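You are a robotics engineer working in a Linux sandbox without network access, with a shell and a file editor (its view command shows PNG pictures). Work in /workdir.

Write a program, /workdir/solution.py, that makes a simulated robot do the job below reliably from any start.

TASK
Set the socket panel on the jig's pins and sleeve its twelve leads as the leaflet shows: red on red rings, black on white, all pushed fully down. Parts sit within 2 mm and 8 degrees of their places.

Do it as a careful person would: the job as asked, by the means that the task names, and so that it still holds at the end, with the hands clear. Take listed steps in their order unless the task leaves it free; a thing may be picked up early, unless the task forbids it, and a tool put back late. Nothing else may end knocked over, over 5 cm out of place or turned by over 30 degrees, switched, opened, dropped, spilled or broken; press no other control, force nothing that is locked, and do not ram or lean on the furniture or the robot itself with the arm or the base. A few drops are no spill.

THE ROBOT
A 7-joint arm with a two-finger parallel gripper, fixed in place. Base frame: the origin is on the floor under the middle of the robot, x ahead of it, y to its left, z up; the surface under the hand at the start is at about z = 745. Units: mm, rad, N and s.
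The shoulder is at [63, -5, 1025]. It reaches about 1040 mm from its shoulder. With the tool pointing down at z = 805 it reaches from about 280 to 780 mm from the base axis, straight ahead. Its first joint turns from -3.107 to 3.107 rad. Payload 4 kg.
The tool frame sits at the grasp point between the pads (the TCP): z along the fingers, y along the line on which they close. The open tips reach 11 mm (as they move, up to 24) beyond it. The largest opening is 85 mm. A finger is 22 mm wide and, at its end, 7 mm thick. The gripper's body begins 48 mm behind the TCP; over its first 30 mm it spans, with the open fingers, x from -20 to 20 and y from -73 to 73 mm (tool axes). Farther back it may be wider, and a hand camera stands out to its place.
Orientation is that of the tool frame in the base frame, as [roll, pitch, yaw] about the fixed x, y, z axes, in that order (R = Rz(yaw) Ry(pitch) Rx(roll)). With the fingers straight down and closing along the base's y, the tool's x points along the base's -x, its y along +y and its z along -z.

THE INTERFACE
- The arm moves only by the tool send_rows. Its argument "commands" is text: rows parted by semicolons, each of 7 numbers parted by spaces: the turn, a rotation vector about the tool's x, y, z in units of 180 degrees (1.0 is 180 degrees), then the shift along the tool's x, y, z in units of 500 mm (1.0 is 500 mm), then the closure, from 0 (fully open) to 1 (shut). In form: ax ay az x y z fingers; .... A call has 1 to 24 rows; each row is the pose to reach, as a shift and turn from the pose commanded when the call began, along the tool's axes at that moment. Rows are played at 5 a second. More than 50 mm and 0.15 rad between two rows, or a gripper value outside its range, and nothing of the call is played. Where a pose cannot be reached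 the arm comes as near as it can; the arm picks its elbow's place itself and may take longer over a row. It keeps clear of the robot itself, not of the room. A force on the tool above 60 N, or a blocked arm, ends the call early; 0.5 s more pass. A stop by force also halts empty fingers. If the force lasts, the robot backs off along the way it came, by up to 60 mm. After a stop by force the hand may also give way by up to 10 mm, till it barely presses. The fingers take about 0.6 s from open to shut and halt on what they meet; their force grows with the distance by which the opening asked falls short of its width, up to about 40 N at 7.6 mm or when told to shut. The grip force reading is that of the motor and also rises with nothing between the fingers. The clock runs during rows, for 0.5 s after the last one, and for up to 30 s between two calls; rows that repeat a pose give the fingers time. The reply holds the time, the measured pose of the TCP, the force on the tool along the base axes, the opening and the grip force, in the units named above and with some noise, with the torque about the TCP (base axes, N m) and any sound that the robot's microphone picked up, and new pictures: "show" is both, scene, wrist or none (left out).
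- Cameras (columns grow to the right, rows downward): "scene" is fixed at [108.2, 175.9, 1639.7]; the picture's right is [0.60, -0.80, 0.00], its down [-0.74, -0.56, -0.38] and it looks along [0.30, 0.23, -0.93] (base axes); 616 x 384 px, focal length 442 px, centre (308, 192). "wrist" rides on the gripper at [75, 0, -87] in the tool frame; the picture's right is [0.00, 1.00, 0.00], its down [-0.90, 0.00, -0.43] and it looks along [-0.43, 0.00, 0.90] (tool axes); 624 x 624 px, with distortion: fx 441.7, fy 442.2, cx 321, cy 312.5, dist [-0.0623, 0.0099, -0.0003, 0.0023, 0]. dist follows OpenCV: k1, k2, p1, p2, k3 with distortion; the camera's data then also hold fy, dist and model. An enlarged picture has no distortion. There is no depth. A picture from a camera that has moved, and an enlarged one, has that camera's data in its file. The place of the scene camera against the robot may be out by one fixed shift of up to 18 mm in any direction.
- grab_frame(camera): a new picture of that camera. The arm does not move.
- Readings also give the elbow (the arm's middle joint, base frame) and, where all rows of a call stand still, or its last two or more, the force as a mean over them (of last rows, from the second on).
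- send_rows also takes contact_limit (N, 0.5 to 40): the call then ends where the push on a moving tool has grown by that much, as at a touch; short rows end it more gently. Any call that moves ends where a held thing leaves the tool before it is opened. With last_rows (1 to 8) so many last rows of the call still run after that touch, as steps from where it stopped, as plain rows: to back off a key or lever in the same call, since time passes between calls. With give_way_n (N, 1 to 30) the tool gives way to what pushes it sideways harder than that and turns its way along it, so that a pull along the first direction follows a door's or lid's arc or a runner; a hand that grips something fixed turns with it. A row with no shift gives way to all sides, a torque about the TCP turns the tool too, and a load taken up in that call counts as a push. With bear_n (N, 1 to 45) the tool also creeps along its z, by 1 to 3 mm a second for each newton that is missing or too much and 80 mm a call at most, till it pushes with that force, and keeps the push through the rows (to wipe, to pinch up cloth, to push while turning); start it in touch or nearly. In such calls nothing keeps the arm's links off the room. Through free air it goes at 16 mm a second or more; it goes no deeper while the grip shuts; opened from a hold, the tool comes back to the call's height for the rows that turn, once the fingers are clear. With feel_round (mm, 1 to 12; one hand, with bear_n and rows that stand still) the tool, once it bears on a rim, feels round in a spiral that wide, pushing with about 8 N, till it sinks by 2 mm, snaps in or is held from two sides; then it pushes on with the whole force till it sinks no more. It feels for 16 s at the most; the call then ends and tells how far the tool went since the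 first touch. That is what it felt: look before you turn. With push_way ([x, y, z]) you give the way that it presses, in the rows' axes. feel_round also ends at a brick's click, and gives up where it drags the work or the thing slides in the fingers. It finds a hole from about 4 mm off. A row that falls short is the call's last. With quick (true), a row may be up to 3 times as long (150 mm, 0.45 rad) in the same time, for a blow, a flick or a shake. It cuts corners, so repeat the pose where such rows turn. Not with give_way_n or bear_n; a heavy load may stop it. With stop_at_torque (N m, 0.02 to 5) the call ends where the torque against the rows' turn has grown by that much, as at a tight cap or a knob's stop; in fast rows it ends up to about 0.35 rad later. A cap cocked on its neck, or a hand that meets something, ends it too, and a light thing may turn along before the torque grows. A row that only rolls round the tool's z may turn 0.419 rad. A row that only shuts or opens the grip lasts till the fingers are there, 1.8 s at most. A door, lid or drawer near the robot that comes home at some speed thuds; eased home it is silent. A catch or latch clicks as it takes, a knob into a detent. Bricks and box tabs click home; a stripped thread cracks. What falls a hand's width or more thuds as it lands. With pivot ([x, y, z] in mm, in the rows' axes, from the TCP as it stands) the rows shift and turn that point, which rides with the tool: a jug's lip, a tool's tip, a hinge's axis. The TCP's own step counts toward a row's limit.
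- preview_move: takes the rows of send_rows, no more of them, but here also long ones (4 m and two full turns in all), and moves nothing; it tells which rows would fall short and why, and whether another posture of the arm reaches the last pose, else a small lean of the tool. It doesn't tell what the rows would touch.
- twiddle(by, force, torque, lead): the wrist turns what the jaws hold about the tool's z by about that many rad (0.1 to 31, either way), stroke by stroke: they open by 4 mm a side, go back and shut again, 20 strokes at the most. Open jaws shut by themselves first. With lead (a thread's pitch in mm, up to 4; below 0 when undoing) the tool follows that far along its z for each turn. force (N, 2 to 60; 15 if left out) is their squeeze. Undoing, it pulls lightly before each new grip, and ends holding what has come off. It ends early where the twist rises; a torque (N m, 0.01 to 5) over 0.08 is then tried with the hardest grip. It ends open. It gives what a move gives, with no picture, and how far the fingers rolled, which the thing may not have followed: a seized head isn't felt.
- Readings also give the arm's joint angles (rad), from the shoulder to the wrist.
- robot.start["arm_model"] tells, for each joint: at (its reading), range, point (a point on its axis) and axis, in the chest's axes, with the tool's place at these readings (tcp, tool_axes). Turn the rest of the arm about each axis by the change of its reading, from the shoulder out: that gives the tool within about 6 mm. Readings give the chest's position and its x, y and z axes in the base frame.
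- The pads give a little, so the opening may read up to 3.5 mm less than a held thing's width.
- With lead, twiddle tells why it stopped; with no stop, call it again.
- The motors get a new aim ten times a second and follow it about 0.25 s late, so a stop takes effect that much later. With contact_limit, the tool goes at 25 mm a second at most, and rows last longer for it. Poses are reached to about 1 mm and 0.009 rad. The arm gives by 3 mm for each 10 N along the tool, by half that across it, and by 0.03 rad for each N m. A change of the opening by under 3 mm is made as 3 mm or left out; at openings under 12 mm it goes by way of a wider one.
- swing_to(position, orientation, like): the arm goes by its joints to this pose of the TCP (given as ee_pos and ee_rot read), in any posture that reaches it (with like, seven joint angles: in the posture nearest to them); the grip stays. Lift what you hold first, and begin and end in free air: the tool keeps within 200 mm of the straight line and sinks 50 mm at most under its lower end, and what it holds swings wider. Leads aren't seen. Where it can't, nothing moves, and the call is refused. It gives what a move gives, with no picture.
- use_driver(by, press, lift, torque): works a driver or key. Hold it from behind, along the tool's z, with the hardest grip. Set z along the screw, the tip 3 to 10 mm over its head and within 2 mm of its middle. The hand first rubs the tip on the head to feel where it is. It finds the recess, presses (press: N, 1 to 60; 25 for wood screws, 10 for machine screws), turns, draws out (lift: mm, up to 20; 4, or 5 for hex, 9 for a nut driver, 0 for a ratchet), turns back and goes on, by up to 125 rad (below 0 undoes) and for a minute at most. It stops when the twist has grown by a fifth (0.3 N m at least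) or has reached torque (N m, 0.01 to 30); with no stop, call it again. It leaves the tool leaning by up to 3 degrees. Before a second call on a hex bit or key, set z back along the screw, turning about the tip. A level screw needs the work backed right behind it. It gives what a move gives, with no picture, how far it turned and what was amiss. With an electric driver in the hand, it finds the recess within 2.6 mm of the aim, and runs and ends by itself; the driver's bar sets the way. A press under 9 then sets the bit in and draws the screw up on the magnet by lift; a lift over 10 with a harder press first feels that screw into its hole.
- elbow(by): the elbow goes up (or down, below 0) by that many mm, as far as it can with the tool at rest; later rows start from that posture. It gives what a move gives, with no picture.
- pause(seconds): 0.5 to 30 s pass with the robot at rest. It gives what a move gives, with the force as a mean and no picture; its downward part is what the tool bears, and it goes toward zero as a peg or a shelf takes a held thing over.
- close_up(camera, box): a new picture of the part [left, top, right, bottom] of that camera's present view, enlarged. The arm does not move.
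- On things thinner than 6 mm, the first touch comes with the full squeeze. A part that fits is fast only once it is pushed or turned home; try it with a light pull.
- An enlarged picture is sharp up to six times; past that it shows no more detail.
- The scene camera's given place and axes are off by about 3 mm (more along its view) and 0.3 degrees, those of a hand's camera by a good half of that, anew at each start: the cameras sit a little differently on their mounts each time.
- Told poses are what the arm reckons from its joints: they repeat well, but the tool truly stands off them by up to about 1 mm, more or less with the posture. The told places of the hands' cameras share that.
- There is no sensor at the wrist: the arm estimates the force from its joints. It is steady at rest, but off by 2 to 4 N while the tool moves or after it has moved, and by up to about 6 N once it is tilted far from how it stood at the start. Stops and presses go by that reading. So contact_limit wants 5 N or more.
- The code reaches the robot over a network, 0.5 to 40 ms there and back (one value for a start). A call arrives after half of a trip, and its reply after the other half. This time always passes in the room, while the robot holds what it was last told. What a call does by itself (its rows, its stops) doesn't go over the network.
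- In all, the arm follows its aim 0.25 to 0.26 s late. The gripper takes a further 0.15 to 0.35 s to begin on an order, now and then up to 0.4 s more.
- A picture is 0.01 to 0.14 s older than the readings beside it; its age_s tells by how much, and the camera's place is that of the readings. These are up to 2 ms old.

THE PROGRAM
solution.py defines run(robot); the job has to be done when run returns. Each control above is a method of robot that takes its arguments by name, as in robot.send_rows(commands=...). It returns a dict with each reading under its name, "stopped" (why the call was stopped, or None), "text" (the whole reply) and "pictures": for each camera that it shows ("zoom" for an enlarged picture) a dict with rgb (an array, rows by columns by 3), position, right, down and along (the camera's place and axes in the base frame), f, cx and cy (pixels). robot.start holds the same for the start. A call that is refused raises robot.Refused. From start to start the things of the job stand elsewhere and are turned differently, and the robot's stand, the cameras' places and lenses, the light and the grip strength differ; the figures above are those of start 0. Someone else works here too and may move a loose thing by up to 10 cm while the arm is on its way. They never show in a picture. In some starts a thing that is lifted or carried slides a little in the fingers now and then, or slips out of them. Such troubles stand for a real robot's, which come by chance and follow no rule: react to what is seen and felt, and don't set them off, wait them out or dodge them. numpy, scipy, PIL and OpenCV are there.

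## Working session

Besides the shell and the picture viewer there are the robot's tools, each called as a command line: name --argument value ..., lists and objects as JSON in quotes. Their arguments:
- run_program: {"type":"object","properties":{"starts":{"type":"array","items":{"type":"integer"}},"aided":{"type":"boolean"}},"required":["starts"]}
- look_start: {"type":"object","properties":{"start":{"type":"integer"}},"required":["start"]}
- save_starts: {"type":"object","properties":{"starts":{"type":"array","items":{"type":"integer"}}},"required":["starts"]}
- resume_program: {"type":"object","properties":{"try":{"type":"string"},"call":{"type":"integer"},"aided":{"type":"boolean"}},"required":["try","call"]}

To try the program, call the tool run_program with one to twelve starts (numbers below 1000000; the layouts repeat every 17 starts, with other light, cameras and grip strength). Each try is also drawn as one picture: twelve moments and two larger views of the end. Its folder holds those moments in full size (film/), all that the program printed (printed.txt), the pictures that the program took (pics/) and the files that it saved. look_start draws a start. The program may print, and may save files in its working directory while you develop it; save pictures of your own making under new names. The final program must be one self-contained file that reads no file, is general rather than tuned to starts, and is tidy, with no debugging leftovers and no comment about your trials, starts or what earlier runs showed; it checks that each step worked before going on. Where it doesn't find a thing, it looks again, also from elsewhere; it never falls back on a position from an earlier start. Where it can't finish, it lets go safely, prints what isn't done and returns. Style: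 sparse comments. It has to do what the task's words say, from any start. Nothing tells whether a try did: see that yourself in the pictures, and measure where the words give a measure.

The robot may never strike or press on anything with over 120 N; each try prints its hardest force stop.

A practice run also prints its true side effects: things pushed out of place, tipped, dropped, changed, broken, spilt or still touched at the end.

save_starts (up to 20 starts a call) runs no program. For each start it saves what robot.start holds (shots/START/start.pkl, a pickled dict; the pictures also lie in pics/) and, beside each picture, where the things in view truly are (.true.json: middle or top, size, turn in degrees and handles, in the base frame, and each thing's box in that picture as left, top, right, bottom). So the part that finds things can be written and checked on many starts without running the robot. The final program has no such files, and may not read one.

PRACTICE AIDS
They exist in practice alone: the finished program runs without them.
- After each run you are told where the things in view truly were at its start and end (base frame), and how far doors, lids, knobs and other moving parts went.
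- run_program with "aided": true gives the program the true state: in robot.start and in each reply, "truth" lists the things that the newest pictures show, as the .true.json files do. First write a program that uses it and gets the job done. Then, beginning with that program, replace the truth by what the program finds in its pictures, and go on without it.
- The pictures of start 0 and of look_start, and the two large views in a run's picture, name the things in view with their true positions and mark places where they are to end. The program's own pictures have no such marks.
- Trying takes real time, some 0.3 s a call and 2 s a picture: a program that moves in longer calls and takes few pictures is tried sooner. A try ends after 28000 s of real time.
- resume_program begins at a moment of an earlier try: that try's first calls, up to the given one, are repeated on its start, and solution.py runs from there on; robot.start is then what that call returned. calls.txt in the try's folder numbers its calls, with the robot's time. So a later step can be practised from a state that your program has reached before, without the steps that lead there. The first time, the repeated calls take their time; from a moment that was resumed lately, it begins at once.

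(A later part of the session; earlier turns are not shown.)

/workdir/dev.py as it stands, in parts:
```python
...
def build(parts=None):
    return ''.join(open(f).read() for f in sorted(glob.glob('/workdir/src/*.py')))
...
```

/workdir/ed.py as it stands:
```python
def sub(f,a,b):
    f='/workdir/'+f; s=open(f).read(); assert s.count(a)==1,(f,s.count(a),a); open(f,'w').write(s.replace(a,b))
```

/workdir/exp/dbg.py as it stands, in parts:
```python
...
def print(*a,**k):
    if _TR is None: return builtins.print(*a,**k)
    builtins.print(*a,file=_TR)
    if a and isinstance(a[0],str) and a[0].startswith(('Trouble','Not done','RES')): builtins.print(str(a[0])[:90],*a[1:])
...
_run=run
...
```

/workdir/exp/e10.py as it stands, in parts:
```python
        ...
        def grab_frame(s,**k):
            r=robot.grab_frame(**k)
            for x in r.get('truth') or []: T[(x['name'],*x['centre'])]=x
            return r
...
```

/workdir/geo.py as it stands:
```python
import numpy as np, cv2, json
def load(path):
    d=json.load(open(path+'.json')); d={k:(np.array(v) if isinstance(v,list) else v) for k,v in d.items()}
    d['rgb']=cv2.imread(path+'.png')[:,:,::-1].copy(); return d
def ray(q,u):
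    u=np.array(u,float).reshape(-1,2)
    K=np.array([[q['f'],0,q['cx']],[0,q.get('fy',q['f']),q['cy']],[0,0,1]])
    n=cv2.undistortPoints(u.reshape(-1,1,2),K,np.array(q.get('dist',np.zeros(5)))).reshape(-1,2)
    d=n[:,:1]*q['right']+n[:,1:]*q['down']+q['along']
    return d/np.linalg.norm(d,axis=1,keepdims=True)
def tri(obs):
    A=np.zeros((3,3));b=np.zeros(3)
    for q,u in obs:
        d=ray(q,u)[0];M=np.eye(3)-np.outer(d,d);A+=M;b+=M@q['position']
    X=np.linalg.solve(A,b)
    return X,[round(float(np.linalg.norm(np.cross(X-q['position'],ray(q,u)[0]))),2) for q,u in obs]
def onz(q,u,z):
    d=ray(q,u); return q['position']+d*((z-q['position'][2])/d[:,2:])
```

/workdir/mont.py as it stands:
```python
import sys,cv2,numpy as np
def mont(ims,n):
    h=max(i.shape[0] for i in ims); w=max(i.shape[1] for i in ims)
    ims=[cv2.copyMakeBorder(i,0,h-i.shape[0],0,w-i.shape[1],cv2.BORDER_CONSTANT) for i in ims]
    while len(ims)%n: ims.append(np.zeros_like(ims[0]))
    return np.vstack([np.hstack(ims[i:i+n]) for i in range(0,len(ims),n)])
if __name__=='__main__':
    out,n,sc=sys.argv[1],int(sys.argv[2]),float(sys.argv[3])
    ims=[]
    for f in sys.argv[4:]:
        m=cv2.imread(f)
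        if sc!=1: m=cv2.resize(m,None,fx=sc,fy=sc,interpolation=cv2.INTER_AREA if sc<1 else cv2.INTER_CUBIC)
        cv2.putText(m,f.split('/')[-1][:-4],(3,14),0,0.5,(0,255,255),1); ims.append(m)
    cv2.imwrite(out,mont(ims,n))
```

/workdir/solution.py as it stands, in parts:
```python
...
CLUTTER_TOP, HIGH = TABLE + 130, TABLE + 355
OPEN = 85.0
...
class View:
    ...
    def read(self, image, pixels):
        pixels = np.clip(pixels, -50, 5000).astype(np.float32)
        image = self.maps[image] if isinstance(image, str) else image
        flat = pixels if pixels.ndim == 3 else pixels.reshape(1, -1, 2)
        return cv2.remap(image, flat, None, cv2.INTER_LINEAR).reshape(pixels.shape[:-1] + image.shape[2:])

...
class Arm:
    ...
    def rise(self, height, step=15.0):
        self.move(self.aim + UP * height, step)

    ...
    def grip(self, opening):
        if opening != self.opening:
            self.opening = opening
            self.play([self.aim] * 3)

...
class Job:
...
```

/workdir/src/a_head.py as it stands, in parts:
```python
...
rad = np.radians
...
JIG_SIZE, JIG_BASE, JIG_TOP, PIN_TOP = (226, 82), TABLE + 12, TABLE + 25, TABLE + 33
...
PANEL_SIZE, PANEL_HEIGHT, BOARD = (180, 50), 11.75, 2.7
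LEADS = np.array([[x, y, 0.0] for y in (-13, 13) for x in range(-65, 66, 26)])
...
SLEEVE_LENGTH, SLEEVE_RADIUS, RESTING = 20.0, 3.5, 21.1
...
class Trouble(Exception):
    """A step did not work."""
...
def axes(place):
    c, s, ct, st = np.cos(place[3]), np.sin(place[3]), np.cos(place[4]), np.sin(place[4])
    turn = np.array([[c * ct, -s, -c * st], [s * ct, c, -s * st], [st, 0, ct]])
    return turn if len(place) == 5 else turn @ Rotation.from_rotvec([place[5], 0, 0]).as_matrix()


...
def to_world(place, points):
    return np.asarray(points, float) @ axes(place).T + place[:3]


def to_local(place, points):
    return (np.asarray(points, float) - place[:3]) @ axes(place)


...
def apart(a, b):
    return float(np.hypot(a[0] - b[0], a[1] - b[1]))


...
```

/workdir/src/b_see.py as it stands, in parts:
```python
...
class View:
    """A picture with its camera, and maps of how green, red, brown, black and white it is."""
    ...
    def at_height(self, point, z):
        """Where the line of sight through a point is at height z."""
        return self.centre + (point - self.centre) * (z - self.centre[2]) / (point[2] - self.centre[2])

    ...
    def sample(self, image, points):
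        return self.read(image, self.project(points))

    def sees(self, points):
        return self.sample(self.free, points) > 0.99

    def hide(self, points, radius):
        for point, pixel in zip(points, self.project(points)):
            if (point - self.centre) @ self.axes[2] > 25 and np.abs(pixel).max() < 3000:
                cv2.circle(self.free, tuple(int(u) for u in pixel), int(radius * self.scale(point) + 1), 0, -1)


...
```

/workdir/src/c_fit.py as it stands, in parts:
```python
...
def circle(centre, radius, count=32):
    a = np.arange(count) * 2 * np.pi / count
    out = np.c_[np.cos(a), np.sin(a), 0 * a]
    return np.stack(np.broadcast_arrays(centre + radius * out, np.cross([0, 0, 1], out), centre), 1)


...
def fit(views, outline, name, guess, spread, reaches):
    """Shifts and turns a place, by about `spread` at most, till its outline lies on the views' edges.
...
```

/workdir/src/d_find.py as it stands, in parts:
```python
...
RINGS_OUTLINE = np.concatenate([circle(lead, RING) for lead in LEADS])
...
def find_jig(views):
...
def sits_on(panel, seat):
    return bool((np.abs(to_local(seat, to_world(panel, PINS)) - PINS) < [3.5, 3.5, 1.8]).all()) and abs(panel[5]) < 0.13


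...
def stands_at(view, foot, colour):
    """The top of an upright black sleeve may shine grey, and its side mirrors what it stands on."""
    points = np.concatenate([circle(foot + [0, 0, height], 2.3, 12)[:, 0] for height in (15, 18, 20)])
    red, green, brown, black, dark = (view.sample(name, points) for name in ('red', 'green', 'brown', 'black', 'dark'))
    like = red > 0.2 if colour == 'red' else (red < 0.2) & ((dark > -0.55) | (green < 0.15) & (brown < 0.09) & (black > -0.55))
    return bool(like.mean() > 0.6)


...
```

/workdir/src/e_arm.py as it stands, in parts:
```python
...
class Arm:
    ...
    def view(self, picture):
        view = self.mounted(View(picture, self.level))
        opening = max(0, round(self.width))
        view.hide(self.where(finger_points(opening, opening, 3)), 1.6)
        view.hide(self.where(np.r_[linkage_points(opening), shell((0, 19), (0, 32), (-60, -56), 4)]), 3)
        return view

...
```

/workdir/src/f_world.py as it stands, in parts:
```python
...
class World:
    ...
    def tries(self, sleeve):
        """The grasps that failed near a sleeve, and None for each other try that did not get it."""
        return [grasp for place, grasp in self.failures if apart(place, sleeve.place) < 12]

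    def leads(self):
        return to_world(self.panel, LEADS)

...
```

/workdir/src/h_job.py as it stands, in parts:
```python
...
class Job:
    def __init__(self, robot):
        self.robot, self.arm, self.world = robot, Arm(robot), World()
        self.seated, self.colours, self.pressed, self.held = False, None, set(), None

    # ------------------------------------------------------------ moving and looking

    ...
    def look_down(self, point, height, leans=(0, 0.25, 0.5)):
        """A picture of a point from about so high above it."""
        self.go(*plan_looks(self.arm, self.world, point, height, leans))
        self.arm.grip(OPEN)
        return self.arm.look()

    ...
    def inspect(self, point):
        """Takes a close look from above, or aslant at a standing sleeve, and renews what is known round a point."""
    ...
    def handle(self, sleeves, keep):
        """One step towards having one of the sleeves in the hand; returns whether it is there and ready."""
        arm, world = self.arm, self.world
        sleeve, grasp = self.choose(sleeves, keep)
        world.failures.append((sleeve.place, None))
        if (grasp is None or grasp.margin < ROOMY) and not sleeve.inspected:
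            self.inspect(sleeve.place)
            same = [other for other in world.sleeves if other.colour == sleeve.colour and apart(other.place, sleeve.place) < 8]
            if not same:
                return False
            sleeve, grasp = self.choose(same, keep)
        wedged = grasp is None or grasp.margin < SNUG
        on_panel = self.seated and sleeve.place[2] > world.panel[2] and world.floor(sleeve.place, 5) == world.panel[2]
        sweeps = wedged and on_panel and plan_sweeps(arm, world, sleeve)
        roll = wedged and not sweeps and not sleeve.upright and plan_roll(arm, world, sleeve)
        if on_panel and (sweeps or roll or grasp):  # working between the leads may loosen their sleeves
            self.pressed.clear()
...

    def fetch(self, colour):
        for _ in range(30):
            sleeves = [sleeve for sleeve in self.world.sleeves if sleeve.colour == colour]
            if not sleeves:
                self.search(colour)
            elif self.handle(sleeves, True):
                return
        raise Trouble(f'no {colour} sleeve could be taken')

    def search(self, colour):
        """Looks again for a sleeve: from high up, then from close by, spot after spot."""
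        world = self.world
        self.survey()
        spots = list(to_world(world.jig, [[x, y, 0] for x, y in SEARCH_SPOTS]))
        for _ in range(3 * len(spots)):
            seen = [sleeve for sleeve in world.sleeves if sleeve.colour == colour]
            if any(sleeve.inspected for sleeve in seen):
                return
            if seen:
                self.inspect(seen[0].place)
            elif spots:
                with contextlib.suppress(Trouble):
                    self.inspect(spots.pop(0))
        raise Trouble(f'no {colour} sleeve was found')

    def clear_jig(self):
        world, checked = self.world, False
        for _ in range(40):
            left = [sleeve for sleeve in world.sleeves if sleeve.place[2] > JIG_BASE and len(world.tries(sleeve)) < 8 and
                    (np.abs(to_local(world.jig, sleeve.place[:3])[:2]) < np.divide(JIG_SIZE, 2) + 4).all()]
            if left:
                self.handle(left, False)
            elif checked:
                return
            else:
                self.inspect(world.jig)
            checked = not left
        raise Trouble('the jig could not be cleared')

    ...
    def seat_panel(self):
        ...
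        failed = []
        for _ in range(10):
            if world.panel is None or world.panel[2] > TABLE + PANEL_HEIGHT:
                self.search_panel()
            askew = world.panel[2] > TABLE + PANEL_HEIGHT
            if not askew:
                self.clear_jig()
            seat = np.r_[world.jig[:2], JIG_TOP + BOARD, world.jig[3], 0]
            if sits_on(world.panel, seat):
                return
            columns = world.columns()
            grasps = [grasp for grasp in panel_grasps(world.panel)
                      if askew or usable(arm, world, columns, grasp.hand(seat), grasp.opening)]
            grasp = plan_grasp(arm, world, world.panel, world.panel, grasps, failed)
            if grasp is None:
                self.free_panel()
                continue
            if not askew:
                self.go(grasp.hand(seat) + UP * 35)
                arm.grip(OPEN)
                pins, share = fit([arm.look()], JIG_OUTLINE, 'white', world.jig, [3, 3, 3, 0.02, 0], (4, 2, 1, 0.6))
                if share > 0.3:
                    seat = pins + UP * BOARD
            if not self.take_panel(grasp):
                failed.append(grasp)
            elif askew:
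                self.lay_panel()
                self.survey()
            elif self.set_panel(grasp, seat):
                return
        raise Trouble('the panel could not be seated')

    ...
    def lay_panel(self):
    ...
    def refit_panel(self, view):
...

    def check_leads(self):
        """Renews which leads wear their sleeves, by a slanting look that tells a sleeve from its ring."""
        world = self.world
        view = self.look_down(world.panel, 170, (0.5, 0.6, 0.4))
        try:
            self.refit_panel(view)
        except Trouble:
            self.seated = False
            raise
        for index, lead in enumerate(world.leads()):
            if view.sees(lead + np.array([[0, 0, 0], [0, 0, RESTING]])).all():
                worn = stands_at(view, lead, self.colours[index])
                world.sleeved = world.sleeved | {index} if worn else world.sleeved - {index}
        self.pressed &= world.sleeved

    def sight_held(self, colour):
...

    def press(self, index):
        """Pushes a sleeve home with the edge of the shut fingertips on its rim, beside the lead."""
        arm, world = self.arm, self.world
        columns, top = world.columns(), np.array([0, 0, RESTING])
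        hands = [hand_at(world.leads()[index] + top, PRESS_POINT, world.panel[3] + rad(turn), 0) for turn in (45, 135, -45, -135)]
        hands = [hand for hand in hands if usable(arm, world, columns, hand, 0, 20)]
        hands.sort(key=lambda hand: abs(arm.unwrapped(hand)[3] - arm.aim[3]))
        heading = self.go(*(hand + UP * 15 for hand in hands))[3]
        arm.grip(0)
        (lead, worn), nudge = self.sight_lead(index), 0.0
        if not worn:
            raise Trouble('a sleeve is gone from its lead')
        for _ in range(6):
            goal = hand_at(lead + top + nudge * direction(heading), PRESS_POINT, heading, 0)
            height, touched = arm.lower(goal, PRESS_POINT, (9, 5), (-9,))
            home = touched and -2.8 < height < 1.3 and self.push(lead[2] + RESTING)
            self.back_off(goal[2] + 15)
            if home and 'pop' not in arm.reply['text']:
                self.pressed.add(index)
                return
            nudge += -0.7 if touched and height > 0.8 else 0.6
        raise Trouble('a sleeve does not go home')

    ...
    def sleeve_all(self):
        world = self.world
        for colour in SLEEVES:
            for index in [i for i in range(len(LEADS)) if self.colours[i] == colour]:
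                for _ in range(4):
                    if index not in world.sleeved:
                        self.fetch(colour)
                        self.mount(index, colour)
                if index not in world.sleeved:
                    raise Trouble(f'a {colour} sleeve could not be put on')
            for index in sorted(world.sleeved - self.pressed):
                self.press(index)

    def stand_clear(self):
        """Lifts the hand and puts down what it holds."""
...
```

View /workdir/v/m1.png

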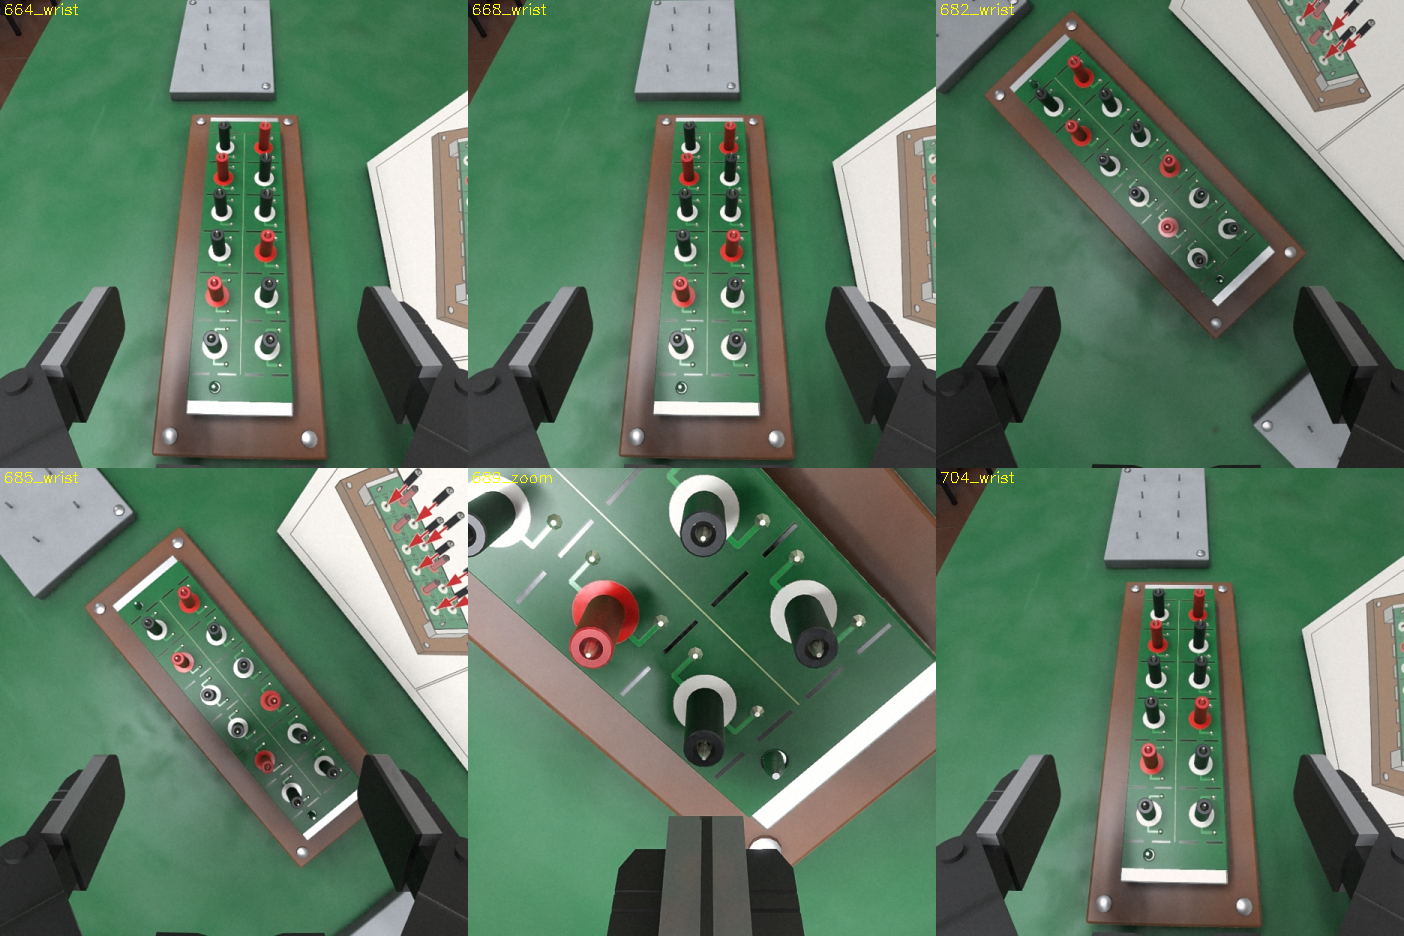

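```bash
cd /workdir && cat meas.py dev.py; sed -n 1,124p src/b_see.py; awk '{print $1,$2,$4}' runs/080_start510/calls.txt | sed -n '715,760p' | tr '\n' ';'
```

```text
import sys,glob,json,cv2,numpy as np
G={}; exec(open('keep/final_070.py').read(),G); globals().update({k:v for k,v in G.items() if not k.startswith('__')})
np.set_printoptions(precision=1,suppress=True,linewidth=200)
def load(f):
    p=json.load(open(f[:-4]+'.json')); p['rgb']=cv2.imread(f)[:,:,::-1]; return View(p)
def measure(f):
    v=load(f); mid=v.at_height(v.centre+v.axes[2],JIG_TOP+BOARD)
    best=None
    for h in rad(np.arange(-75,-10,3)):
        g=np.r_[mid,h,0]
        s=v.sample('ring',to_world(g,np.concatenate([circle(l,5,12)[:,0] for l in LEADS]))).mean()
        if best is None or s>best[0]: best=s,g
    g=best[1]; bare=copy.copy(v); bare.free=v.free.copy()
    for lead in to_world(g,LEADS): bare.hide(lead+np.arange(2,RESTING,2)[:,None]*[0,0,1],SLEEVE_RADIUS+1)
    p,_=fit([bare],RINGS_OUTLINE,'ring',g,[3,3,1,0.05,0],(4.5,2.5,1.5))
    p,sh=fit([bare],RINGS_OUTLINE,'ring',p,[1,1,2,0.01,0],(1.5,0.8,0.5))
    hs=[]
    for lead in to_world(p,LEADS):
        red=np.median(v.sample('red',circle(lead+[0,0,15],2,12)[:,0]))>0.2
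        img=v.maps['red'] if red else -v.maps['green']*3+v.maps['dark']*0.5
        away=unit(np.r_[(lead-v.centre)[:2],0])
        def out(eye):
            c=circle(np.zeros(3),SLEEVE_RADIUS,48); return c[c[:,0]@away>-0.6]
        top,s=fit([v],out,img,np.r_[lead+[0,0,20.5],0,0],[0.05,0.05,2,0,0],(1.5,1,0.6))
        hs.append((top[2]-p[2]) if s>0.5 else np.nan)
    ends=np.concatenate([segment([x,-23,0],[x,23,0],[0,0,0],1) for x in (-96,96)]+[segment([x*91,y,0],[x*95,y,0],[x*93,0,0],0.5) for x in (-1,1) for y in (-25,25)])
    j,sj=fit([v],ends,'white',p-UP*BOARD,[2,2,0,0.02,0],(2.5,1.5,0.8))
    return sh,np.array(hs),to_local(j,p[:3])[:2],np.degrees(wrap(p[3]-j[3])),sj
if __name__=='__main__':
    for a in sys.argv[1:]:
        f=a if a.endswith('.png') else sorted(glob.glob(a+'/pics/*wrist.png'),key=lambda s:int(s.split('/')[-1].split('_')[0]))[-1]
        sh,hs,d,t,sj=measure(f); print(a[5:17],f'{sh:.2f}',hs,f'mean {np.nanmean(hs):.2f} panel',d,f'{t:.1f} deg {sj:.2f}')
import sys,glob,json,pickle,os,time
import numpy as np, cv2
from geo import load
from mont import mont
def build(parts=None):
    return ''.join(open(f).read() for f in sorted(glob.glob('/workdir/src/*.py')))
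def pics(run,kind='wrist'): return [load(f[:-4]) for f in sorted(glob.glob(f'{run}/pics/*_{kind}.png'))]
def show(a,lo,hi): return cv2.cvtColor((np.clip((a-lo)/(hi-lo),0,1)*255).astype(np.uint8),cv2.COLOR_GRAY2BGR)
def bgr(v): return np.ascontiguousarray(v.rgb[:,:,::-1].astype(np.uint8))
def data():
    out={}
    for f in glob.glob('/workdir/runs/019_*/log.pkl')+glob.glob('/workdir/runs/022_*/log.pkl')+glob.glob('/workdir/runs/025_*/log.pkl'):
        out[int(f.split('start')[1].split('/')[0])%17]=f
    return dict(sorted(out.items()))
def views(G,D,tag):
    out=[]; level=G['View'](D['log'][0]['pic']).level
    for e in D['log']:
        if e['tag']==tag:
            a=G['Arm'].__new__(G['Arm']); a.axes=e['axes']; a.position=e['position']; a.width=e['width']; a.level=level; a.lens=G['View'](e['pic']).seen_from(a.position,a.axes); a.lens.centre=a.lens.centre+D['shift']
            out.append(a.view(e['pic']))
    return out
def world(G,k):
    w=G['World'](); d=pickle.load(open(f'/tmp/world{k}.pkl','rb')); w.__dict__.update(d); w.sleeves=[G['Sleeve'](*s) for s in d['sleeves']]; w.grid=G['Grid'](w.jig,700,5); return w
def state(G,run,call):
    G['SAVE']=False
    return G['_restore'](None,open(glob.glob(f'/workdir/runs/{run}*')[0]+f'/state{call:04d}.bin','rb').read())
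def shots(d):
    """call number -> picture path (without suffix)"""
    calls=[l.split() for l in open(d+'/calls.txt')]; out={}
    for kind,name in(('zoom','close_up'),('wrist','grab_frame')):
        fs=sorted((f for f in glob.glob(f'{d}/pics/*_{kind}.png') if '/000_' not in f),key=lambda f:int(f.split('/')[-1].split('_')[0]))
        out.update(zip([int(c[0]) for c in calls if c[3]==name],[f[:-4] for f in fs]))
    return dict(sorted(out.items()))

# ---------------------------------------------------------------- pictures

class View:
    """A picture with its camera, and maps of how green, red, brown, black and white it is."""

    def __init__(self, picture, level=None):
        self.centre = np.array(picture['position'], float)
        self.axes = np.array([picture['right'], picture['down'], picture['along']], float)
        self.focal = np.array([picture['f'], picture.get('fy', picture['f'])], float)
        self.middle = np.array([picture['cx'], picture['cy']], float)
        self.dist = np.array(picture.get('dist', np.zeros(5)), float)
        self.rgb = rgb = cv2.GaussianBlur(np.asarray(picture['rgb'], np.float32), (0, 0), 0.6)
        self.size = np.array(rgb.shape[1::-1])
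        r, g, b = cv2.split(rgb)
        top, low = rgb.max(axis=2), rgb.min(axis=2)
        green = (g - np.maximum(r, b)) / (g + 12)
        self.level = level or float(np.median(g[green > 0.15]) if (green > 0.15).mean() > 0.03 else 125)
        self.maps = {
            'green': green,
            'red': np.minimum(r - g, r + b - 2 * g) / (r + 25),
            'brown': np.minimum(r - g, 2.5 * (g - b)) / (r + 25),
            'black': -np.log((top + 3 * (top - low) + 10) / self.level),
            'dark': -top / self.level,
            'white': low / self.level,
            'ring': r / self.level - 2 * green,
        }
        self.free = np.ones(rgb.shape[:2], np.float32)

    def project(self, points):
        v = (np.asarray(points, float) - self.centre) @ self.axes.T
        n = v[..., :2] / np.maximum(v[..., 2:], 1e-3)
        x, y = n[..., 0], n[..., 1]
        k1, k2, p1, p2, _ = self.dist
        r2 = np.minimum(x * x + y * y, 2.0)
        bend = np.stack([2 * p1 * x * y + p2 * (r2 + 2 * x * x), p1 * (r2 + 2 * y * y) + 2 * p2 * x * y], -1)
        return (n * (1 + k1 * r2 + k2 * r2 * r2)[..., None] + bend) * self.focal + self.middle

    def seen_from(self, position, turn):
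        view = copy.copy(self)
        view.centre, view.axes = (self.centre - position) @ turn, self.axes @ turn
        return view

    def scale(self, point):
        return self.focal[0] / ((point - self.centre) @ self.axes[2])

    def at_height(self, point, z):
        """Where the line of sight through a point is at height z."""
        return self.centre + (point - self.centre) * (z - self.centre[2]) / (point[2] - self.centre[2])

    def read(self, image, pixels):
        pixels = np.clip(pixels, -50, 5000).astype(np.float32)
        image = self.maps[image] if isinstance(image, str) else image
        flat = pixels if pixels.ndim == 3 else pixels.reshape(1, -1, 2)
        return cv2.remap(image, flat, None, cv2.INTER_LINEAR).reshape(pixels.shape[:-1] + image.shape[2:])

    def sample(self, image, points):
        return self.read(image, self.project(points))

    def sees(self, points):
        return self.sample(self.free, points) > 0.99

    def hide(self, points, radius):
        for point, pixel in zip(points, self.project(points)):
            if (point - self.centre) @ self.axes[2] > 25 and np.abs(pixel).max() < 3000:
                cv2.circle(self.free, tuple(int(u) for u in pixel), int(radius * self.scale(point) + 1), 0, -1)


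class Grid:
    """Square cells on the table round a point."""

    def __init__(self, centre, half, step):
        self.step, self.n = step, 2 * int(half / step) + 1
        self.origin = np.array(centre[:2], float) - step * (self.n // 2)

    def points(self, z):
        line = np.arange(self.n) * self.step
        x, y = np.meshgrid(self.origin[0] + line, self.origin[1] + line)
        return np.dstack([x, y, np.full_like(x, z)])

    def cells(self, points):
        return (np.asarray(points)[..., :2] - self.origin) / self.step

    def plan(self, views, z, name):
        """A map as seen from above at height z, averaged over the views, and where it is known."""
        points = self.points(z)
        total, count = np.zeros((2, self.n, self.n), np.float32)
        for view in views:
            pixels = view.project(points)
            seen = view.read(view.free, pixels) > 0.99
            total += view.read(name, pixels) * seen
            count += seen
        return total / np.maximum(count, 1), count > 0

    def matches(self, image, template, reach, turns):
        """The best response of a template (a function of local x and y) per cell, and its heading."""
        line = np.arange(-int(reach / self.step), int(reach / self.step) + 1) * self.step
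        x, y = np.meshgrid(line, line)
        best, heading = np.full(image.shape, -np.inf, np.float32), np.zeros(image.shape)
        for turn in turns:
            parts = template(x * np.cos(turn) + y * np.sin(turn), y * np.cos(turn) - x * np.sin(turn))
            means = [cv2.filter2D(image, -1, (part / part.sum()).astype(np.float32)) for part in parts]
            score = means[0] - np.max(means[1:], axis=0)
            heading[score > best] = turn
            best = np.maximum(best, score)
        return best, heading

    def peaks(self, score, heading, z, least, spacing, most):
        score, found = score.copy(), []
        while len(found) < most and score.max() > least:
            j, i = np.unravel_index(score.argmax(), score.shape)
            found.append((np.r_[self.origin + self.step * np.array([i, j]), z, heading[j, i], 0], float(score[j, i])))
            cv2.circle(score, (int(i), int(j)), int(spacing / self.step), -1e3, -1)
        return found


def box(x, y, size, centre=(0, 0), soft=1.0):
    inside = np.minimum(size[0] / 2 - np.abs(x - centre[0]), size[1] / 2 - np.abs(y - centre[1]))
    return np.clip(inside / soft + 0.5, 0, 1)


def ramp(image, low, high):
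    return np.clip((image - low) / (high - low), 0, 1).astype(np.float32)

715 1140.9 close_up;716 1143.1 preview_move;717 1148.0 send_rows;718 1149.1 send_rows;719 1151.0 send_rows;720 1151.0 grab_frame;721 1152.7 preview_move;722 1154.6 send_rows;723 1154.6 grab_frame;724 1160.1 preview_move;725 1161.2 send_rows;726 1161.2 grab_frame;727 1166.6 preview_move;728 1167.7 send_rows;729 1167.8 grab_frame;730 1173.2 preview_move;731 1174.4 send_rows;732 1174.4 grab_frame;733 1179.8 preview_move;734 1180.9 send_rows;735 1180.9 grab_frame;736 1186.5 preview_move;737 1187.7 send_rows;738 1187.7 grab_frame;739 1192.7 preview_move;740 1193.8 send_rows;741 1193.8 grab_frame;742 1195.1 preview_move;743 1198.0 send_rows;744 1198.0 grab_frame;745 1198.1 preview_move;746 1200.6 send_rows;747 1200.6 grab_frame;748 1200.8 preview_move;749 1203.3 send_rows;750 1203.3 grab_frame;751 1211.2 preview_move;752 1215.5 send_rows;753 1215.5 grab_frame;754 1221.0 preview_move;755 1222.1 send_rows;756 1222.1 grab_frame;757 1223.3 preview_move;758 1226.2 send_rows;759 1226.2 grab_frame;760 1226.4 preview_move;
```

```bash
cd /workdir && cat > t32.py <<'E'
import glob,json,cv2,numpy as np,sys
from dev import build
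G={}; exec(build(),G); globals().update({k:v for k,v in G.items() if not k.startswith('__')})
np.set_printoptions(precision=2,suppress=True,linewidth=200)
def load(f,level=None):
    p=json.load(open(f[:-4]+'.json')); p['rgb']=cv2.imread(f)[:,:,::-1]; return View(p,level)
def panel(v):
    mid=v.at_height(v.centre+v.axes[2],JIG_TOP+BOARD); best=None
    for h in rad(np.arange(-75,-10,3)):
        g=np.r_[mid,h,0]
        s=v.sample('ring',to_world(g,np.concatenate([circle(l,5,12)[:,0] for l in LEADS]))).mean()
        if best is None or s>best[0]: best=s,g
    g=best[1]; bare=copy.copy(v); bare.free=v.free.copy()
    for lead in to_world(g,LEADS): bare.hide(lead+np.arange(2,RESTING,2)[:,None]*[0,0,1],SLEEVE_RADIUS+1)
    p,_=fit([bare],RINGS_OUTLINE,'ring',g,[3,3,1,0.05,0],(4.5,2.5,1.5))
    return fit([bare],RINGS_OUTLINE,'ring',p,[1,1,2,0.01,0],(1.5,0.8,0.5))
def like(view,foot,colour):
    points = np.concatenate([circle(foot + [0, 0, height], 2.3, 12)[:, 0] for height in (15, 18, 20)])
    red, green, brown, black, dark = (view.sample(name, points) for name in ('red', 'green', 'brown', 'black', 'dark'))
    l = red > 0.2 if colour == 'red' else (red < 0.2) & ((dark > -0.55) | (green < 0.15) & (brown < 0.09) & (black > -0.55))
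    return l.mean()
num=lambda s:int(s.split('/')[-1].split('_')[0])
if __name__=='__main__':
  for d in sorted(glob.glob('runs/07[01]_*')+glob.glob('runs/080_*')):
    fs=sorted(glob.glob(d+'/pics/*wrist.png'),key=num); level=load(fs[1]).level
    v=load(fs[-1],level); p,sh=panel(v)
    print(d[5:],f'{sh:.2f} {level:.0f}',np.array([max(like(v,l,'red'),like(v,l,'black')) for l in to_world(p,LEADS)]))
E
python t32.py
```

```text
070_start400 0.98 104 [0.97 0.97 0.97 0.97 1.   0.75 1.   0.92 0.92 1.   0.97 1.  ]
070_start401 1.00 133 [0.97 1.   1.   1.   1.   1.   1.   1.   0.97 1.   1.   1.  ]
070_start402 0.98 152 [1. 1. 1. 1. 1. 1. 1. 1. 1. 1. 1. 1.]
070_start403 1.00 108 [1.   1.   0.97 1.   1.   0.86 1.   0.92 0.97 1.   1.   0.97]
070_start404 0.98 116 [1. 1. 1. 1. 1. 1. 1. 1. 1. 1. 1. 1.]
070_start405 0.97 140 [1.   1.   1.   0.97 1.   1.   1.   0.97 0.97 1.   1.   1.  ]
070_start406 0.96 144 [1.   1.   1.   1.   1.   1.   1.   1.   0.97 1.   1.   1.  ]
070_start407 1.00 142 [1.   1.   0.97 1.   1.   1.   1.   0.94 0.97 1.   1.   1.  ]
070_start408 1.00 137 [0.94 1.   1.   1.   1.   1.   1.   0.94 0.97 1.   1.   1.  ]
070_start409 0.99 111 [1.   1.   0.97 1.   1.   1.   0.97 1.   1.   1.   0.97 1.  ]
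070_start410 0.97 127 [1.   1.   1.   1.   1.   1.   1.   0.94 1.   1.   1.   1.  ]
070_start411 0.99 142 [1. 1. 1. 1. 1. 1. 1. 1. 1. 1. 1. 1.]
071_start412 0.97 118 [1. 1. 1. 1. 1. 1. 1. 1. 1. 1. 1. 1.]
071_start413 1.00 118 [1.   1.   1.   0.97 1.   1.   1.   0.97 0.97 1.   1.   0.97]
071_start414 1.00 162 [0.94 1.   1.   1.   1.   1.   1.   1.   1.   1.   1.   1.  ]
071_start415 0.99 110 [1.   1.   1.   1.   1.   1.   0.97 0.94 0.97 1.   1.   1.  ]
071_start416 1.00 119 [1.   1.   1.   0.97 1.   1.   1.   0.92 0.97 1.   1.   1.  ]
071_start429 0.08 110 [0.   0.   0.   0.   0.08 0.   0.36 0.36 0.   0.   0.   0.  ]
071_start430 1.00 125 [1.   1.   1.   1.   1.   1.   0.97 1.   0.97 1.   1.   1.  ]
071_start431 0.98 132 [1. 1. 1. 1. 1. 1. 1. 1. 1. 1. 1. 1.]
071_start432 1.00 118 [0.94 1.   1.   1.   1.   1.   0.97 0.97 0.97 1.   1.   1.  ]
071_start433 1.00 111 [1.   1.   1.   1.   1.   1.   1.   1.   0.97 1.   1.   1.  ]
071_start434 0.99 129 [1.   1.   1.   1.   1.   1.   0.97 0.97 0.97 1.   1.   1.  ]
071_start435 1.00 124 [1.   1.   1.   1.   0.97 1.   1.   0.97 0.94 1.   1.   1.  ]
080_start510 0.10 122 [0.17 0.44 0.5  0.67 0.42 0.   0.89 1.   0.69 0.58 0.25 0.  ]
080_start511 0.97 126 [1.   1.   1.   1.   1.   1.   1.   1.   1.   1.   0.97 1.  ]
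080_start512 1.00 124 [1.   1.   1.   1.   1.   1.   1.   0.92 1.   1.   1.   1.  ]
080_start513 0.99 126 [1.   1.   1.   1.   1.   1.   0.97 0.92 0.97 1.   1.   0.97]
080_start514 1.00 121 [1.   1.   0.97 0.97 1.   1.   1.   0.97 0.97 1.   0.97 1.  ]
080_start515 1.00 119 [1.   1.   1.   1.   1.   1.   1.   1.   1.   1.   1.   0.97]
080_start516 0.99 132 [1. 1. 1. 1. 1. 1. 1. 1. 1. 1. 1. 1.]
080_start517 1.00 123 [1.   1.   1.   1.   1.   1.   0.97 1.   1.   1.   1.   1.  ]
080_start518 1.00 114 [1.   1.   1.   1.   1.   1.   1.   0.92 0.97 1.   1.   0.97]
080_start519 1.00 104 [1.   0.97 0.97 1.   1.   0.83 1.   0.97 1.   1.   1.   1.  ]
080_start520 1.00 140 [1.   1.   1.   1.   0.97 1.   1.   1.   1.   1.   1.   1.  ]
080_start521 0.98 131 [1. 1. 1. 1. 1. 1. 1. 1. 1. 1. 1. 1.]
```

```bash
cd /workdir && cat ed.py && python - <<'E'
from ed import sub
sub('src/h_job.py','''        self.seated, self.colours, self.pressed, self.held = False, None, set(), None
''','''        self.seated, self.colours, self.pressed, self.held = False, None, set(), None
        self.must_lift, self.lifts = False, 0
''')
sub('src/h_job.py','''    def fetch(self, colour):
        for _ in range(30):
            sleeves = [sleeve for sleeve in self.world.sleeves if sleeve.colour == colour]
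            if not sleeves:
                self.search(colour)
            elif self.handle(sleeves, True):
                return
        raise Trouble(f'no {colour} sleeve could be taken')
''','''    def fetch(self, colour):
        """Gets a sleeve into the hand; where the last ones may be under the panel, that has to come off again."""
        world = self.world
        for _ in range(30):
            if not world.loose(colour):
                self.search(colour)
            sleeves = world.loose(colour)
            if all(world.on_jig(sleeve) and sleeve.place[2] < JIG_TOP and len(world.tries(sleeve)) > 4 for sleeve in sleeves):
                break
            if self.handle(sleeves, True):
                return
        self.press_all()
        if self.lifts < 3 and all(world.on_jig(sleeve) for sleeve in world.loose(colour)):
            self.seated, self.must_lift, self.lifts = False, True, self.lifts + 1
        raise Trouble(f'no {colour} sleeve could be taken')
''')
sub('src/h_job.py','''            seen = [sleeve for sleeve in world.sleeves if sleeve.colour == colour]
            if any(''','''            seen = world.loose(colour)
            if any(''')
sub('src/h_job.py','''                    self.inspect(spots.pop(0))
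        raise Trouble(f'no {colour} sleeve was found')
''','''                    self.inspect(spots.pop(0))
''')
sub('src/h_job.py','''            left = [sleeve for sleeve in world.sleeves if sleeve.place[2] > JIG_BASE and len(world.tries(sleeve)) < 8 and
                    (np.abs(to_local(world.jig, sleeve.place[:3])[:2]) < np.divide(JIG_SIZE, 2) + 4).all()]
''','''            left = [sleeve for sleeve in world.sleeves if world.on_jig(sleeve) and len(world.tries(sleeve)) < 8]
''')
sub('src/h_job.py','''            same = [other for other in world.sleeves if other.colour == sleeve.colour and apart(other.place, sleeve.place) < 8]
''','''            same = [other for other in world.loose(sleeve.colour) if apart(other.place, sleeve.place) < 8]
''')
sub('src/h_job.py','''            if sits_on(world.panel, seat):
                return
            columns''','''            if not sits_on(world.panel, seat):
                self.must_lift = False
            elif not self.must_lift:
                return
            columns''')
sub('src/h_job.py','''            elif askew:
                self.lay_panel()
''','''            elif askew:
                world.failures.clear()
                self.lay_panel()
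''')
sub('src/h_job.py','''    def check_leads(self):
        """Renews which leads wear their sleeves, by a slanting look that tells a sleeve from its ring."""
        world = self.world
        view = self.look_down(world.panel, 170, (0.5, 0.6, 0.4))
        try:
            self.refit_panel(view)
        except Trouble:
            self.seated = False
            raise
        for index, lead in enumerate(world.leads()):
            if view.sees(lead + np.array([[0, 0, 0], [0, 0, RESTING]])).all():
                worn = stands_at(view, lead, self.colours[index])
                world.sleeved = world.sleeved | {index} if worn else world.sleeved - {index}
        self.pressed &= world.sleeved
''','''    def doubted_leads(self, point):
        """The leads that are not as thought, by a slanting look that tells a sleeve from its ring."""
        world = self.world
        view = self.look_down(point, 170, (0.5, 0.6, 0.4))
        try:
            self.refit_panel(view)
        except Trouble:
            self.seated = False
            raise
        return {index for index, lead in enumerate(world.leads())
                if view.sees(lead + np.array([[0, 0, 0], [0, 0, RESTING]])).all()
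                and stands_at(view, lead, self.colours[index]) != (index in world.sleeved)}

    def check_leads(self):
        """Renews which leads wear their sleeves; a change counts once a look aimed at that lead shows it too."""
        world = self.world
        for index in self.doubted_leads(world.panel):
            world.sleeved ^= {index} & self.doubted_leads(world.leads()[index])
        self.pressed &= world.sleeved
''')
sub('src/h_job.py','''            for index in sorted(world.sleeved - self.pressed):
                self.press(index)

    def stand_clear''','''            self.press_all()

    def stand_clear''')
sub('src/h_job.py','''    def press(self, index):
''','''    def press_all(self):
        for index in sorted(self.world.sleeved - self.pressed):
            self.press(index)

    def press(self, index):
''')
sub('src/f_world.py','''    def leads(self):
''','''    def loose(self, colour):
        return [sleeve for sleeve in self.sleeves if sleeve.colour == colour]

    def on_jig(self, sleeve):
        return sleeve.place[2] > JIG_BASE and (np.abs(to_local(self.jig, sleeve.place[:3])[:2]) < np.divide(JIG_SIZE, 2) + 4).all()

    def leads(self):
''')
E
ls shots | head -30; ls shots/510 2>/dev/null
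```

```text
def sub(f,a,b):
    f='/workdir/'+f; s=open(f).read(); assert s.count(a)==1,(f,s.count(a),a); open(f,'w').write(s.replace(a,b))
0
1
10
100
101
102
103
104
105
106
107
108
109
11
110
111
112
113
114
115
116
12
13
14
15
16
2
23
25
3
```

save_starts --starts '[510]'

```text
shots/510: start.pkl, pics/000_scene.true.json, pics/000_wrist.true.json
```

```bash
cd /workdir && cat > fresh.py <<'E'
"""python fresh.py START 'code' -> solution.py for resume_program, with a Job built anew from what is seen"""
import sys,pickle,numpy as np
from dev import build
s=pickle.load(open(f'shots/{sys.argv[1]}/start.pkl','rb'))
model={k:np.asarray(v).tolist() for k,v in s['arm_model'].items() if k in('point','tcp','range')}
code=sys.argv[2]
stub=f'''
def run(robot):
    class R(_Rb):
        pass
    rb=R(robot); pics={{c:robot.grab_frame(camera=c)['pictures'][c] for c in('scene','wrist')}}
    rb.__dict__['start']=dict(robot.start,arm_model={model!r},pictures=pics)
    job=Job(rb); arm,world=job.arm,job.world; arm.opening=round(arm.width)
    arm.rise(max(0,HIGH-arm.aim[2]),30); arm.grip(OPEN)
'''+''.join('    '+l+'\n' for l in code.split('\n'))+'''    G=globals(); _J=Job
    def J(r): G['Job']=_J; return job
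    G['Job']=J; _run(rb)
'''
open('solution.py','w').write(build()+open('exp/dbg.py').read()+stub)
E
python fresh.py 510 'job.find_bench(); job.survey(); job.seat_panel(); job.seated=True
job.colours=job.read_rings(); world.sleeved=set(range(12)); job.check_leads(); job.pressed={i for i in world.sleeved if job.colours[i]=="red"}
print("RES",job.colours,sorted(world.sleeved))' && python -c "import ast;ast.parse(open('solution.py').read())"; awk '{print $1,$2,$4}' runs/080_start510/calls.txt | sed -n '700,716p' | tr '\n' ';'
```

```text
700 1116.6 send_rows;701 1118.3 send_rows;702 1118.7 preview_move;703 1123.6 send_rows;704 1128.5 send_rows;705 1129.2 send_rows;706 1129.3 close_up;707 1129.4 close_up;708 1132.4 send_rows;709 1133.5 send_rows;710 1134.6 send_rows;711 1136.5 send_rows;712 1138.1 send_rows;713 1139.8 send_rows;714 1140.9 send_rows;715 1140.9 close_up;716 1143.1 preview_move;
```

resume_program --try "080_start510" --call 720

```text
start 510: the program crashed; ended at 1206 s after 31 calls; force stops 0; side effects: none; picture: runs/082_start510/film.png
truly, at the start (base frame, mm): twelve-up socket panel middle [390.0, 318.0, 763.0], turned -44.0 degrees; long black sleeve middle [586.0, 421.0, 749.0], turned -177.0 degrees; long black sleeve middle [530.0, 227.0, 749.0], turned -176.0 degrees; long black sleeve middle [297.0, 412.0, 749.0], turned 163.0 degrees; long black sleeve middle [235.0, 464.0, 749.0], turned 23.0 degrees; long black sleeve middle [527.0, 492.0, 749.0], turned 68.0 degrees; long black sleeve middle [519.0, 330.0, 761.0], turned -120.0 degrees; long red sleeve middle [458.0, 494.0, 748.0], turned 78.0 degrees; long red sleeve middle [624.0, 281.0, 748.0], turned -48.0 degrees; long red sleeve middle [465.0, 180.0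, 749.0], turned -177.0 degrees; long red sleeve middle [452.0, 338.0, 749.0], turned 109.0 degrees
truly, at the end (base frame, mm): twelve-up socket panel middle [496.0, 377.0, 779.0], turned -45.0 degrees; long black sleeve middle [498.0, 335.0, 760.0], turned 15.0 degrees
Traceback (most recent call last):
  File "solution.py", line 2019, in run
    job.find_bench(); job.survey(); job.seat_panel(); job.seated=True
    ~~~~~~~~~~~~~~^^
  File "solution.py", line 1280, in find_bench
    raise Trouble('the jig was not found')
<run_path>.Trouble: the jig was not found
```

```bash
cd /workdir && J=$(python - <<'E'
from t32 import *
print(find_jig([load('runs/080_start510/pics/004_wrist.png')]).round(3).tolist())
E
) && echo $J && python fresh.py 510 "world.jig=np.array($J); arm.look(); job.survey(); job.seat_panel(); job.seated=True
job.colours=job.read_rings(); world.sleeved=set(range(12)); job.check_leads(); job.pressed={i for i in world.sleeved if job.colours[i]=='red'}
print('RES',job.colours,sorted(world.sleeved))"
```

```text
[493.702, 376.198, 768.532, 5.496, -0.0]
```

resume_program --try "080_start510" --call 720

```text
start 510: the program ran to its end; ended at 1983 s after 563 calls; force stops 0; side effects: none; picture: runs/083_start510/film.png
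truly, at the start (base frame, mm): twelve-up socket panel middle [390.0, 318.0, 763.0], turned -44.0 degrees; long black sleeve middle [586.0, 421.0, 749.0], turned -177.0 degrees; long black sleeve middle [530.0, 227.0, 749.0], turned -176.0 degrees; long black sleeve middle [297.0, 412.0, 749.0], turned 163.0 degrees; long black sleeve middle [235.0, 464.0, 749.0], turned 23.0 degrees; long black sleeve middle [527.0, 492.0, 749.0], turned 68.0 degrees; long black sleeve middle [519.0, 330.0, 761.0], turned -120.0 degrees; long red sleeve middle [458.0, 494.0, 748.0], turned 78.0 degrees; long red sleeve middle [624.0, 281.0, 748.0], turned -48.0 degrees; long red sleeve middle [465.0, 180.0, 749.0], turned -177.0 degrees; long red sleeve middle [452.0, 338.0, 749.0], turned 109.0 degrees
truly, at the end (base frame, mm): 
RES ['black', 'red', 'black', 'black', 'red', 'black', 'red', 'black', 'black', 'red', 'black', 'black'] [0, 1, 2, 3, 4, 5, 6, 7, 8, 9, 10]
Trouble: no black sleeve could be taken.
```

```bash
cd /workdir && grep -v "fit[0-9]\|TIPPED\|lower ->\|HEARD\|BACK\| push " runs/083_start510/trace.txt | cut -c1-170 | head -150; python meas.py runs/083_start510
```

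```text
[1154s #2] survey
[1162s #8] search_panel
   q [0.78, 0.46, 0.1, 1.88, -0.13, 0.36, 0.12] planned [0.15, 0.59, -0.82, 1.88, 0.95, 0.57, -0.83]
 [1180s #11] inspect [495.93, 376.66, 773.53, 5.5, -0.0, -0.03]
[1184s #14] read_rings
  read_rings -> list12 w 84.7
[1190s #20] check_leads
  check_leads -> [0, 1, 2, 3, 4, 5, 6, 7, 8, 9, 10] []
RES ['black', 'red', 'black', 'black', 'red', 'black', 'red', 'black', 'black', 'red', 'black', 'black'] [0, 1, 2, 3, 4, 5, 6, 7, 8, 9, 10]
[1199s #27] stand_clear
[1201s #28] check_leads
  check_leads -> [0, 1, 2, 3, 4, 5, 6, 7, 8, 9, 10] [1, 4, 6, 9]
[1202s #31] survey
[1214s #41] inspect [512.15, 380.72, 776.58, 2.18, 0.0]
[1228s #44] inspect [493.7, 376.2, 768.53, 5.5, -0.0]
[1234s #47] take_sleeve black[497.8, 339.4, 776.6, 1.8] G(turn125 t8 a-3 s0 o25.9 m1.8)
 [1246s #51] sight black[497.8, 339.4, 776.6, 1.8]
  take_sleeve -> False w 26.2
[1246s #52] inspect [497.84, 339.39, 776.6, 1.84, 0.0]
[1254s #57] inspect [498.05, 335.44, 760.5, 1.84, 0.0]
[1264s #60] inspect [497.97, 335.4, 760.5, 1.84, 0.0]
[1272s #63] inspect [497.77, 335.39, 760.5, 1.84, 0.0]
[1282s #66] inspect [497.78, 335.48, 760.5, 1.84, 0.0]
[1290s #69] inspect [497.76, 335.47, 760.5, 1.84, 0.0]
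[1295s #72] inspect [497.76, 335.48, 760.5, 1.84, 0.0]
[1304s #75] inspect [493.7, 376.2, 768.53, 5.5, -0.0]
[1310s #78] press 0
[1332s #94] press 1
[1349s #109] press 2
[1367s #124] press 3
[1381s #135] press 4
[1399s #150] press 5
[1411s #160] press 6
[1430s #175] press 7
[1444s #186] press 8
[1456s #196] press 9
[1474s #211] press 10
[1488s #222] take_sleeve black[497.6, 339.1, 776.5, 1.8] G(turn114 t8 a-3 s0 o30.1 m1.6)
 [1497s #226] sight black[497.6, 339.1, 776.5, 1.8]
  take_sleeve -> False w 30.0
[1497s #227] inspect [497.64, 339.08, 776.55, 1.83, 0.0]
[1506s #232] press 0
[1527s #248] press 1
[1545s #263] press 2
[1563s #278] press 3
[1581s #293] press 4
[1598s #308] press 5
[1616s #323] press 6
[1636s #339] press 7
[1654s #355] press 8
[1672s #370] press 9
[1690s #385] press 10
Trouble: no black sleeve could be taken.
[1708s #400] stand_clear
[1710s #401] survey
[1720s #411] search_panel
 [1732s #414] inspect [496.82, 376.18, 773.81, 5.5, -0.0, -0.03]
[1736s #417] take_panel G(turn0 t0 a0 s0 o64 m5.0)
 [1743s #420] sight_panel [496.82, 376.18, 773.81, 5.5, -0.0, -0.03]
   sight_panel -> [497.28, 375.96, 772.6, 5.5, -0.0, 0.0] w 64.2
  take_panel -> True w 50.2
[1753s #426] lay_panel
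[1766s #433] survey
[1779s #444] inspect [495.9, 376.47, 770.0, 5.5, 0.0]
[1792s #447] take_sleeve black[498.2, 335.7, 760.5, 1.8] G(turn180 t-30 a6.5 s0 o16.0 m3.7)
 [1800s #450] sight black[498.2, 335.7, 760.5, 1.8]
   sight -> [498.0, 335.24, 760.5, 1.83, 0.0] w 16.0
  take_sleeve -> True w 6.8
[1813s #459] lay_down
[1824s #466] inspect [496.51, 376.33, 770.0, 5.5, 0.0]
[1837s #473] take_panel G(turn0 t0 a0 s0 o64 m5.0)
 [1840s #476] sight_panel [414.97, 317.38, 756.75, 5.5, 0.0, 0.0]
   sight_panel -> [415.99, 316.83, 756.89, 5.5, -0.0, 0.0] w 64.2
  take_panel -> True w 50.2
[1850s #482] set_panel G(turn0 t0 a0 s0 o64 m5.0) [496.38, 376.15, 773.46, 5.5, 0.0]
 [1852s #484] sight_panel [496.38, 376.15, 797.46, 5.5, 0.0]
   sight_panel -> [496.61, 376.18, 797.01, 5.49, -0.0, 0.0] w 50.2
 [1858s #489] sight_panel [496.53, 376.21, 773.11, 5.5, 0.0]
   sight_panel -> [496.54, 376.21, 773.12, 5.5, -0.0, 0.0] w 50.2
 [1862s #492] sight_panel [496.38, 376.15, 773.46, 5.5, 0.0]
   sight_panel -> [496.44, 376.61, 772.82, 5.5, -0.0, 0.0] w 63.8
  set_panel -> True w 63.8
[1862s #493] check_leads
  check_leads -> [0, 1, 2, 3, 4, 5, 6, 7, 8, 9, 10] [0, 1, 2, 3, 4, 5, 6, 7, 8, 9, 10]
[1872s #498] inspect [496.23, 376.2, 770.0, 5.5, 0.0]
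[1880s #502] take_sleeve black[177.4, 380.4, 748.5, 2.4] G(turn0 t-30 a6.5 s0 o16.0 m4.5)
 [1891s #506] sight black[177.4, 380.4, 748.5, 2.4]
  take_sleeve -> False w 16.0
[1891s #507] inspect [177.42, 380.39, 748.5, 2.36, 0.0]
[1896s #511] take_sleeve black[516.5, 236.3, 748.5, 1.8] G(turn180 t-30 a6.5 s0 o16.0 m4.5)
 [1908s #515] sight black[516.5, 236.3, 748.5, 1.8]
   sight -> [516.5, 236.16, 748.5, 1.85, 0.0] w 16.0
  take_sleeve -> True w 6.8
[1921s #524] mount 11 black
 [1927s #527] sight_held black
   sight_held -> ([-5.06, 0.19, 28.86],1.06) w 6.8
[1939s #537] press 11
[1965s #553] check_leads
  check_leads -> [0, 1, 2, 3, 4, 5, 6, 7, 8, 9, 10, 11] [0, 1, 2, 3, 4, 5, 6, 7, 8, 9, 10, 11]
[1976s #558] stand_clear
083_start510 1.00 [20.3 19.9 19.6 20.  20.1 19.6 20.  19.9 19.4 20.  19.8 20.1] mean 19.89 panel [ 0.8 -0.2] -0.2 deg 0.90
```

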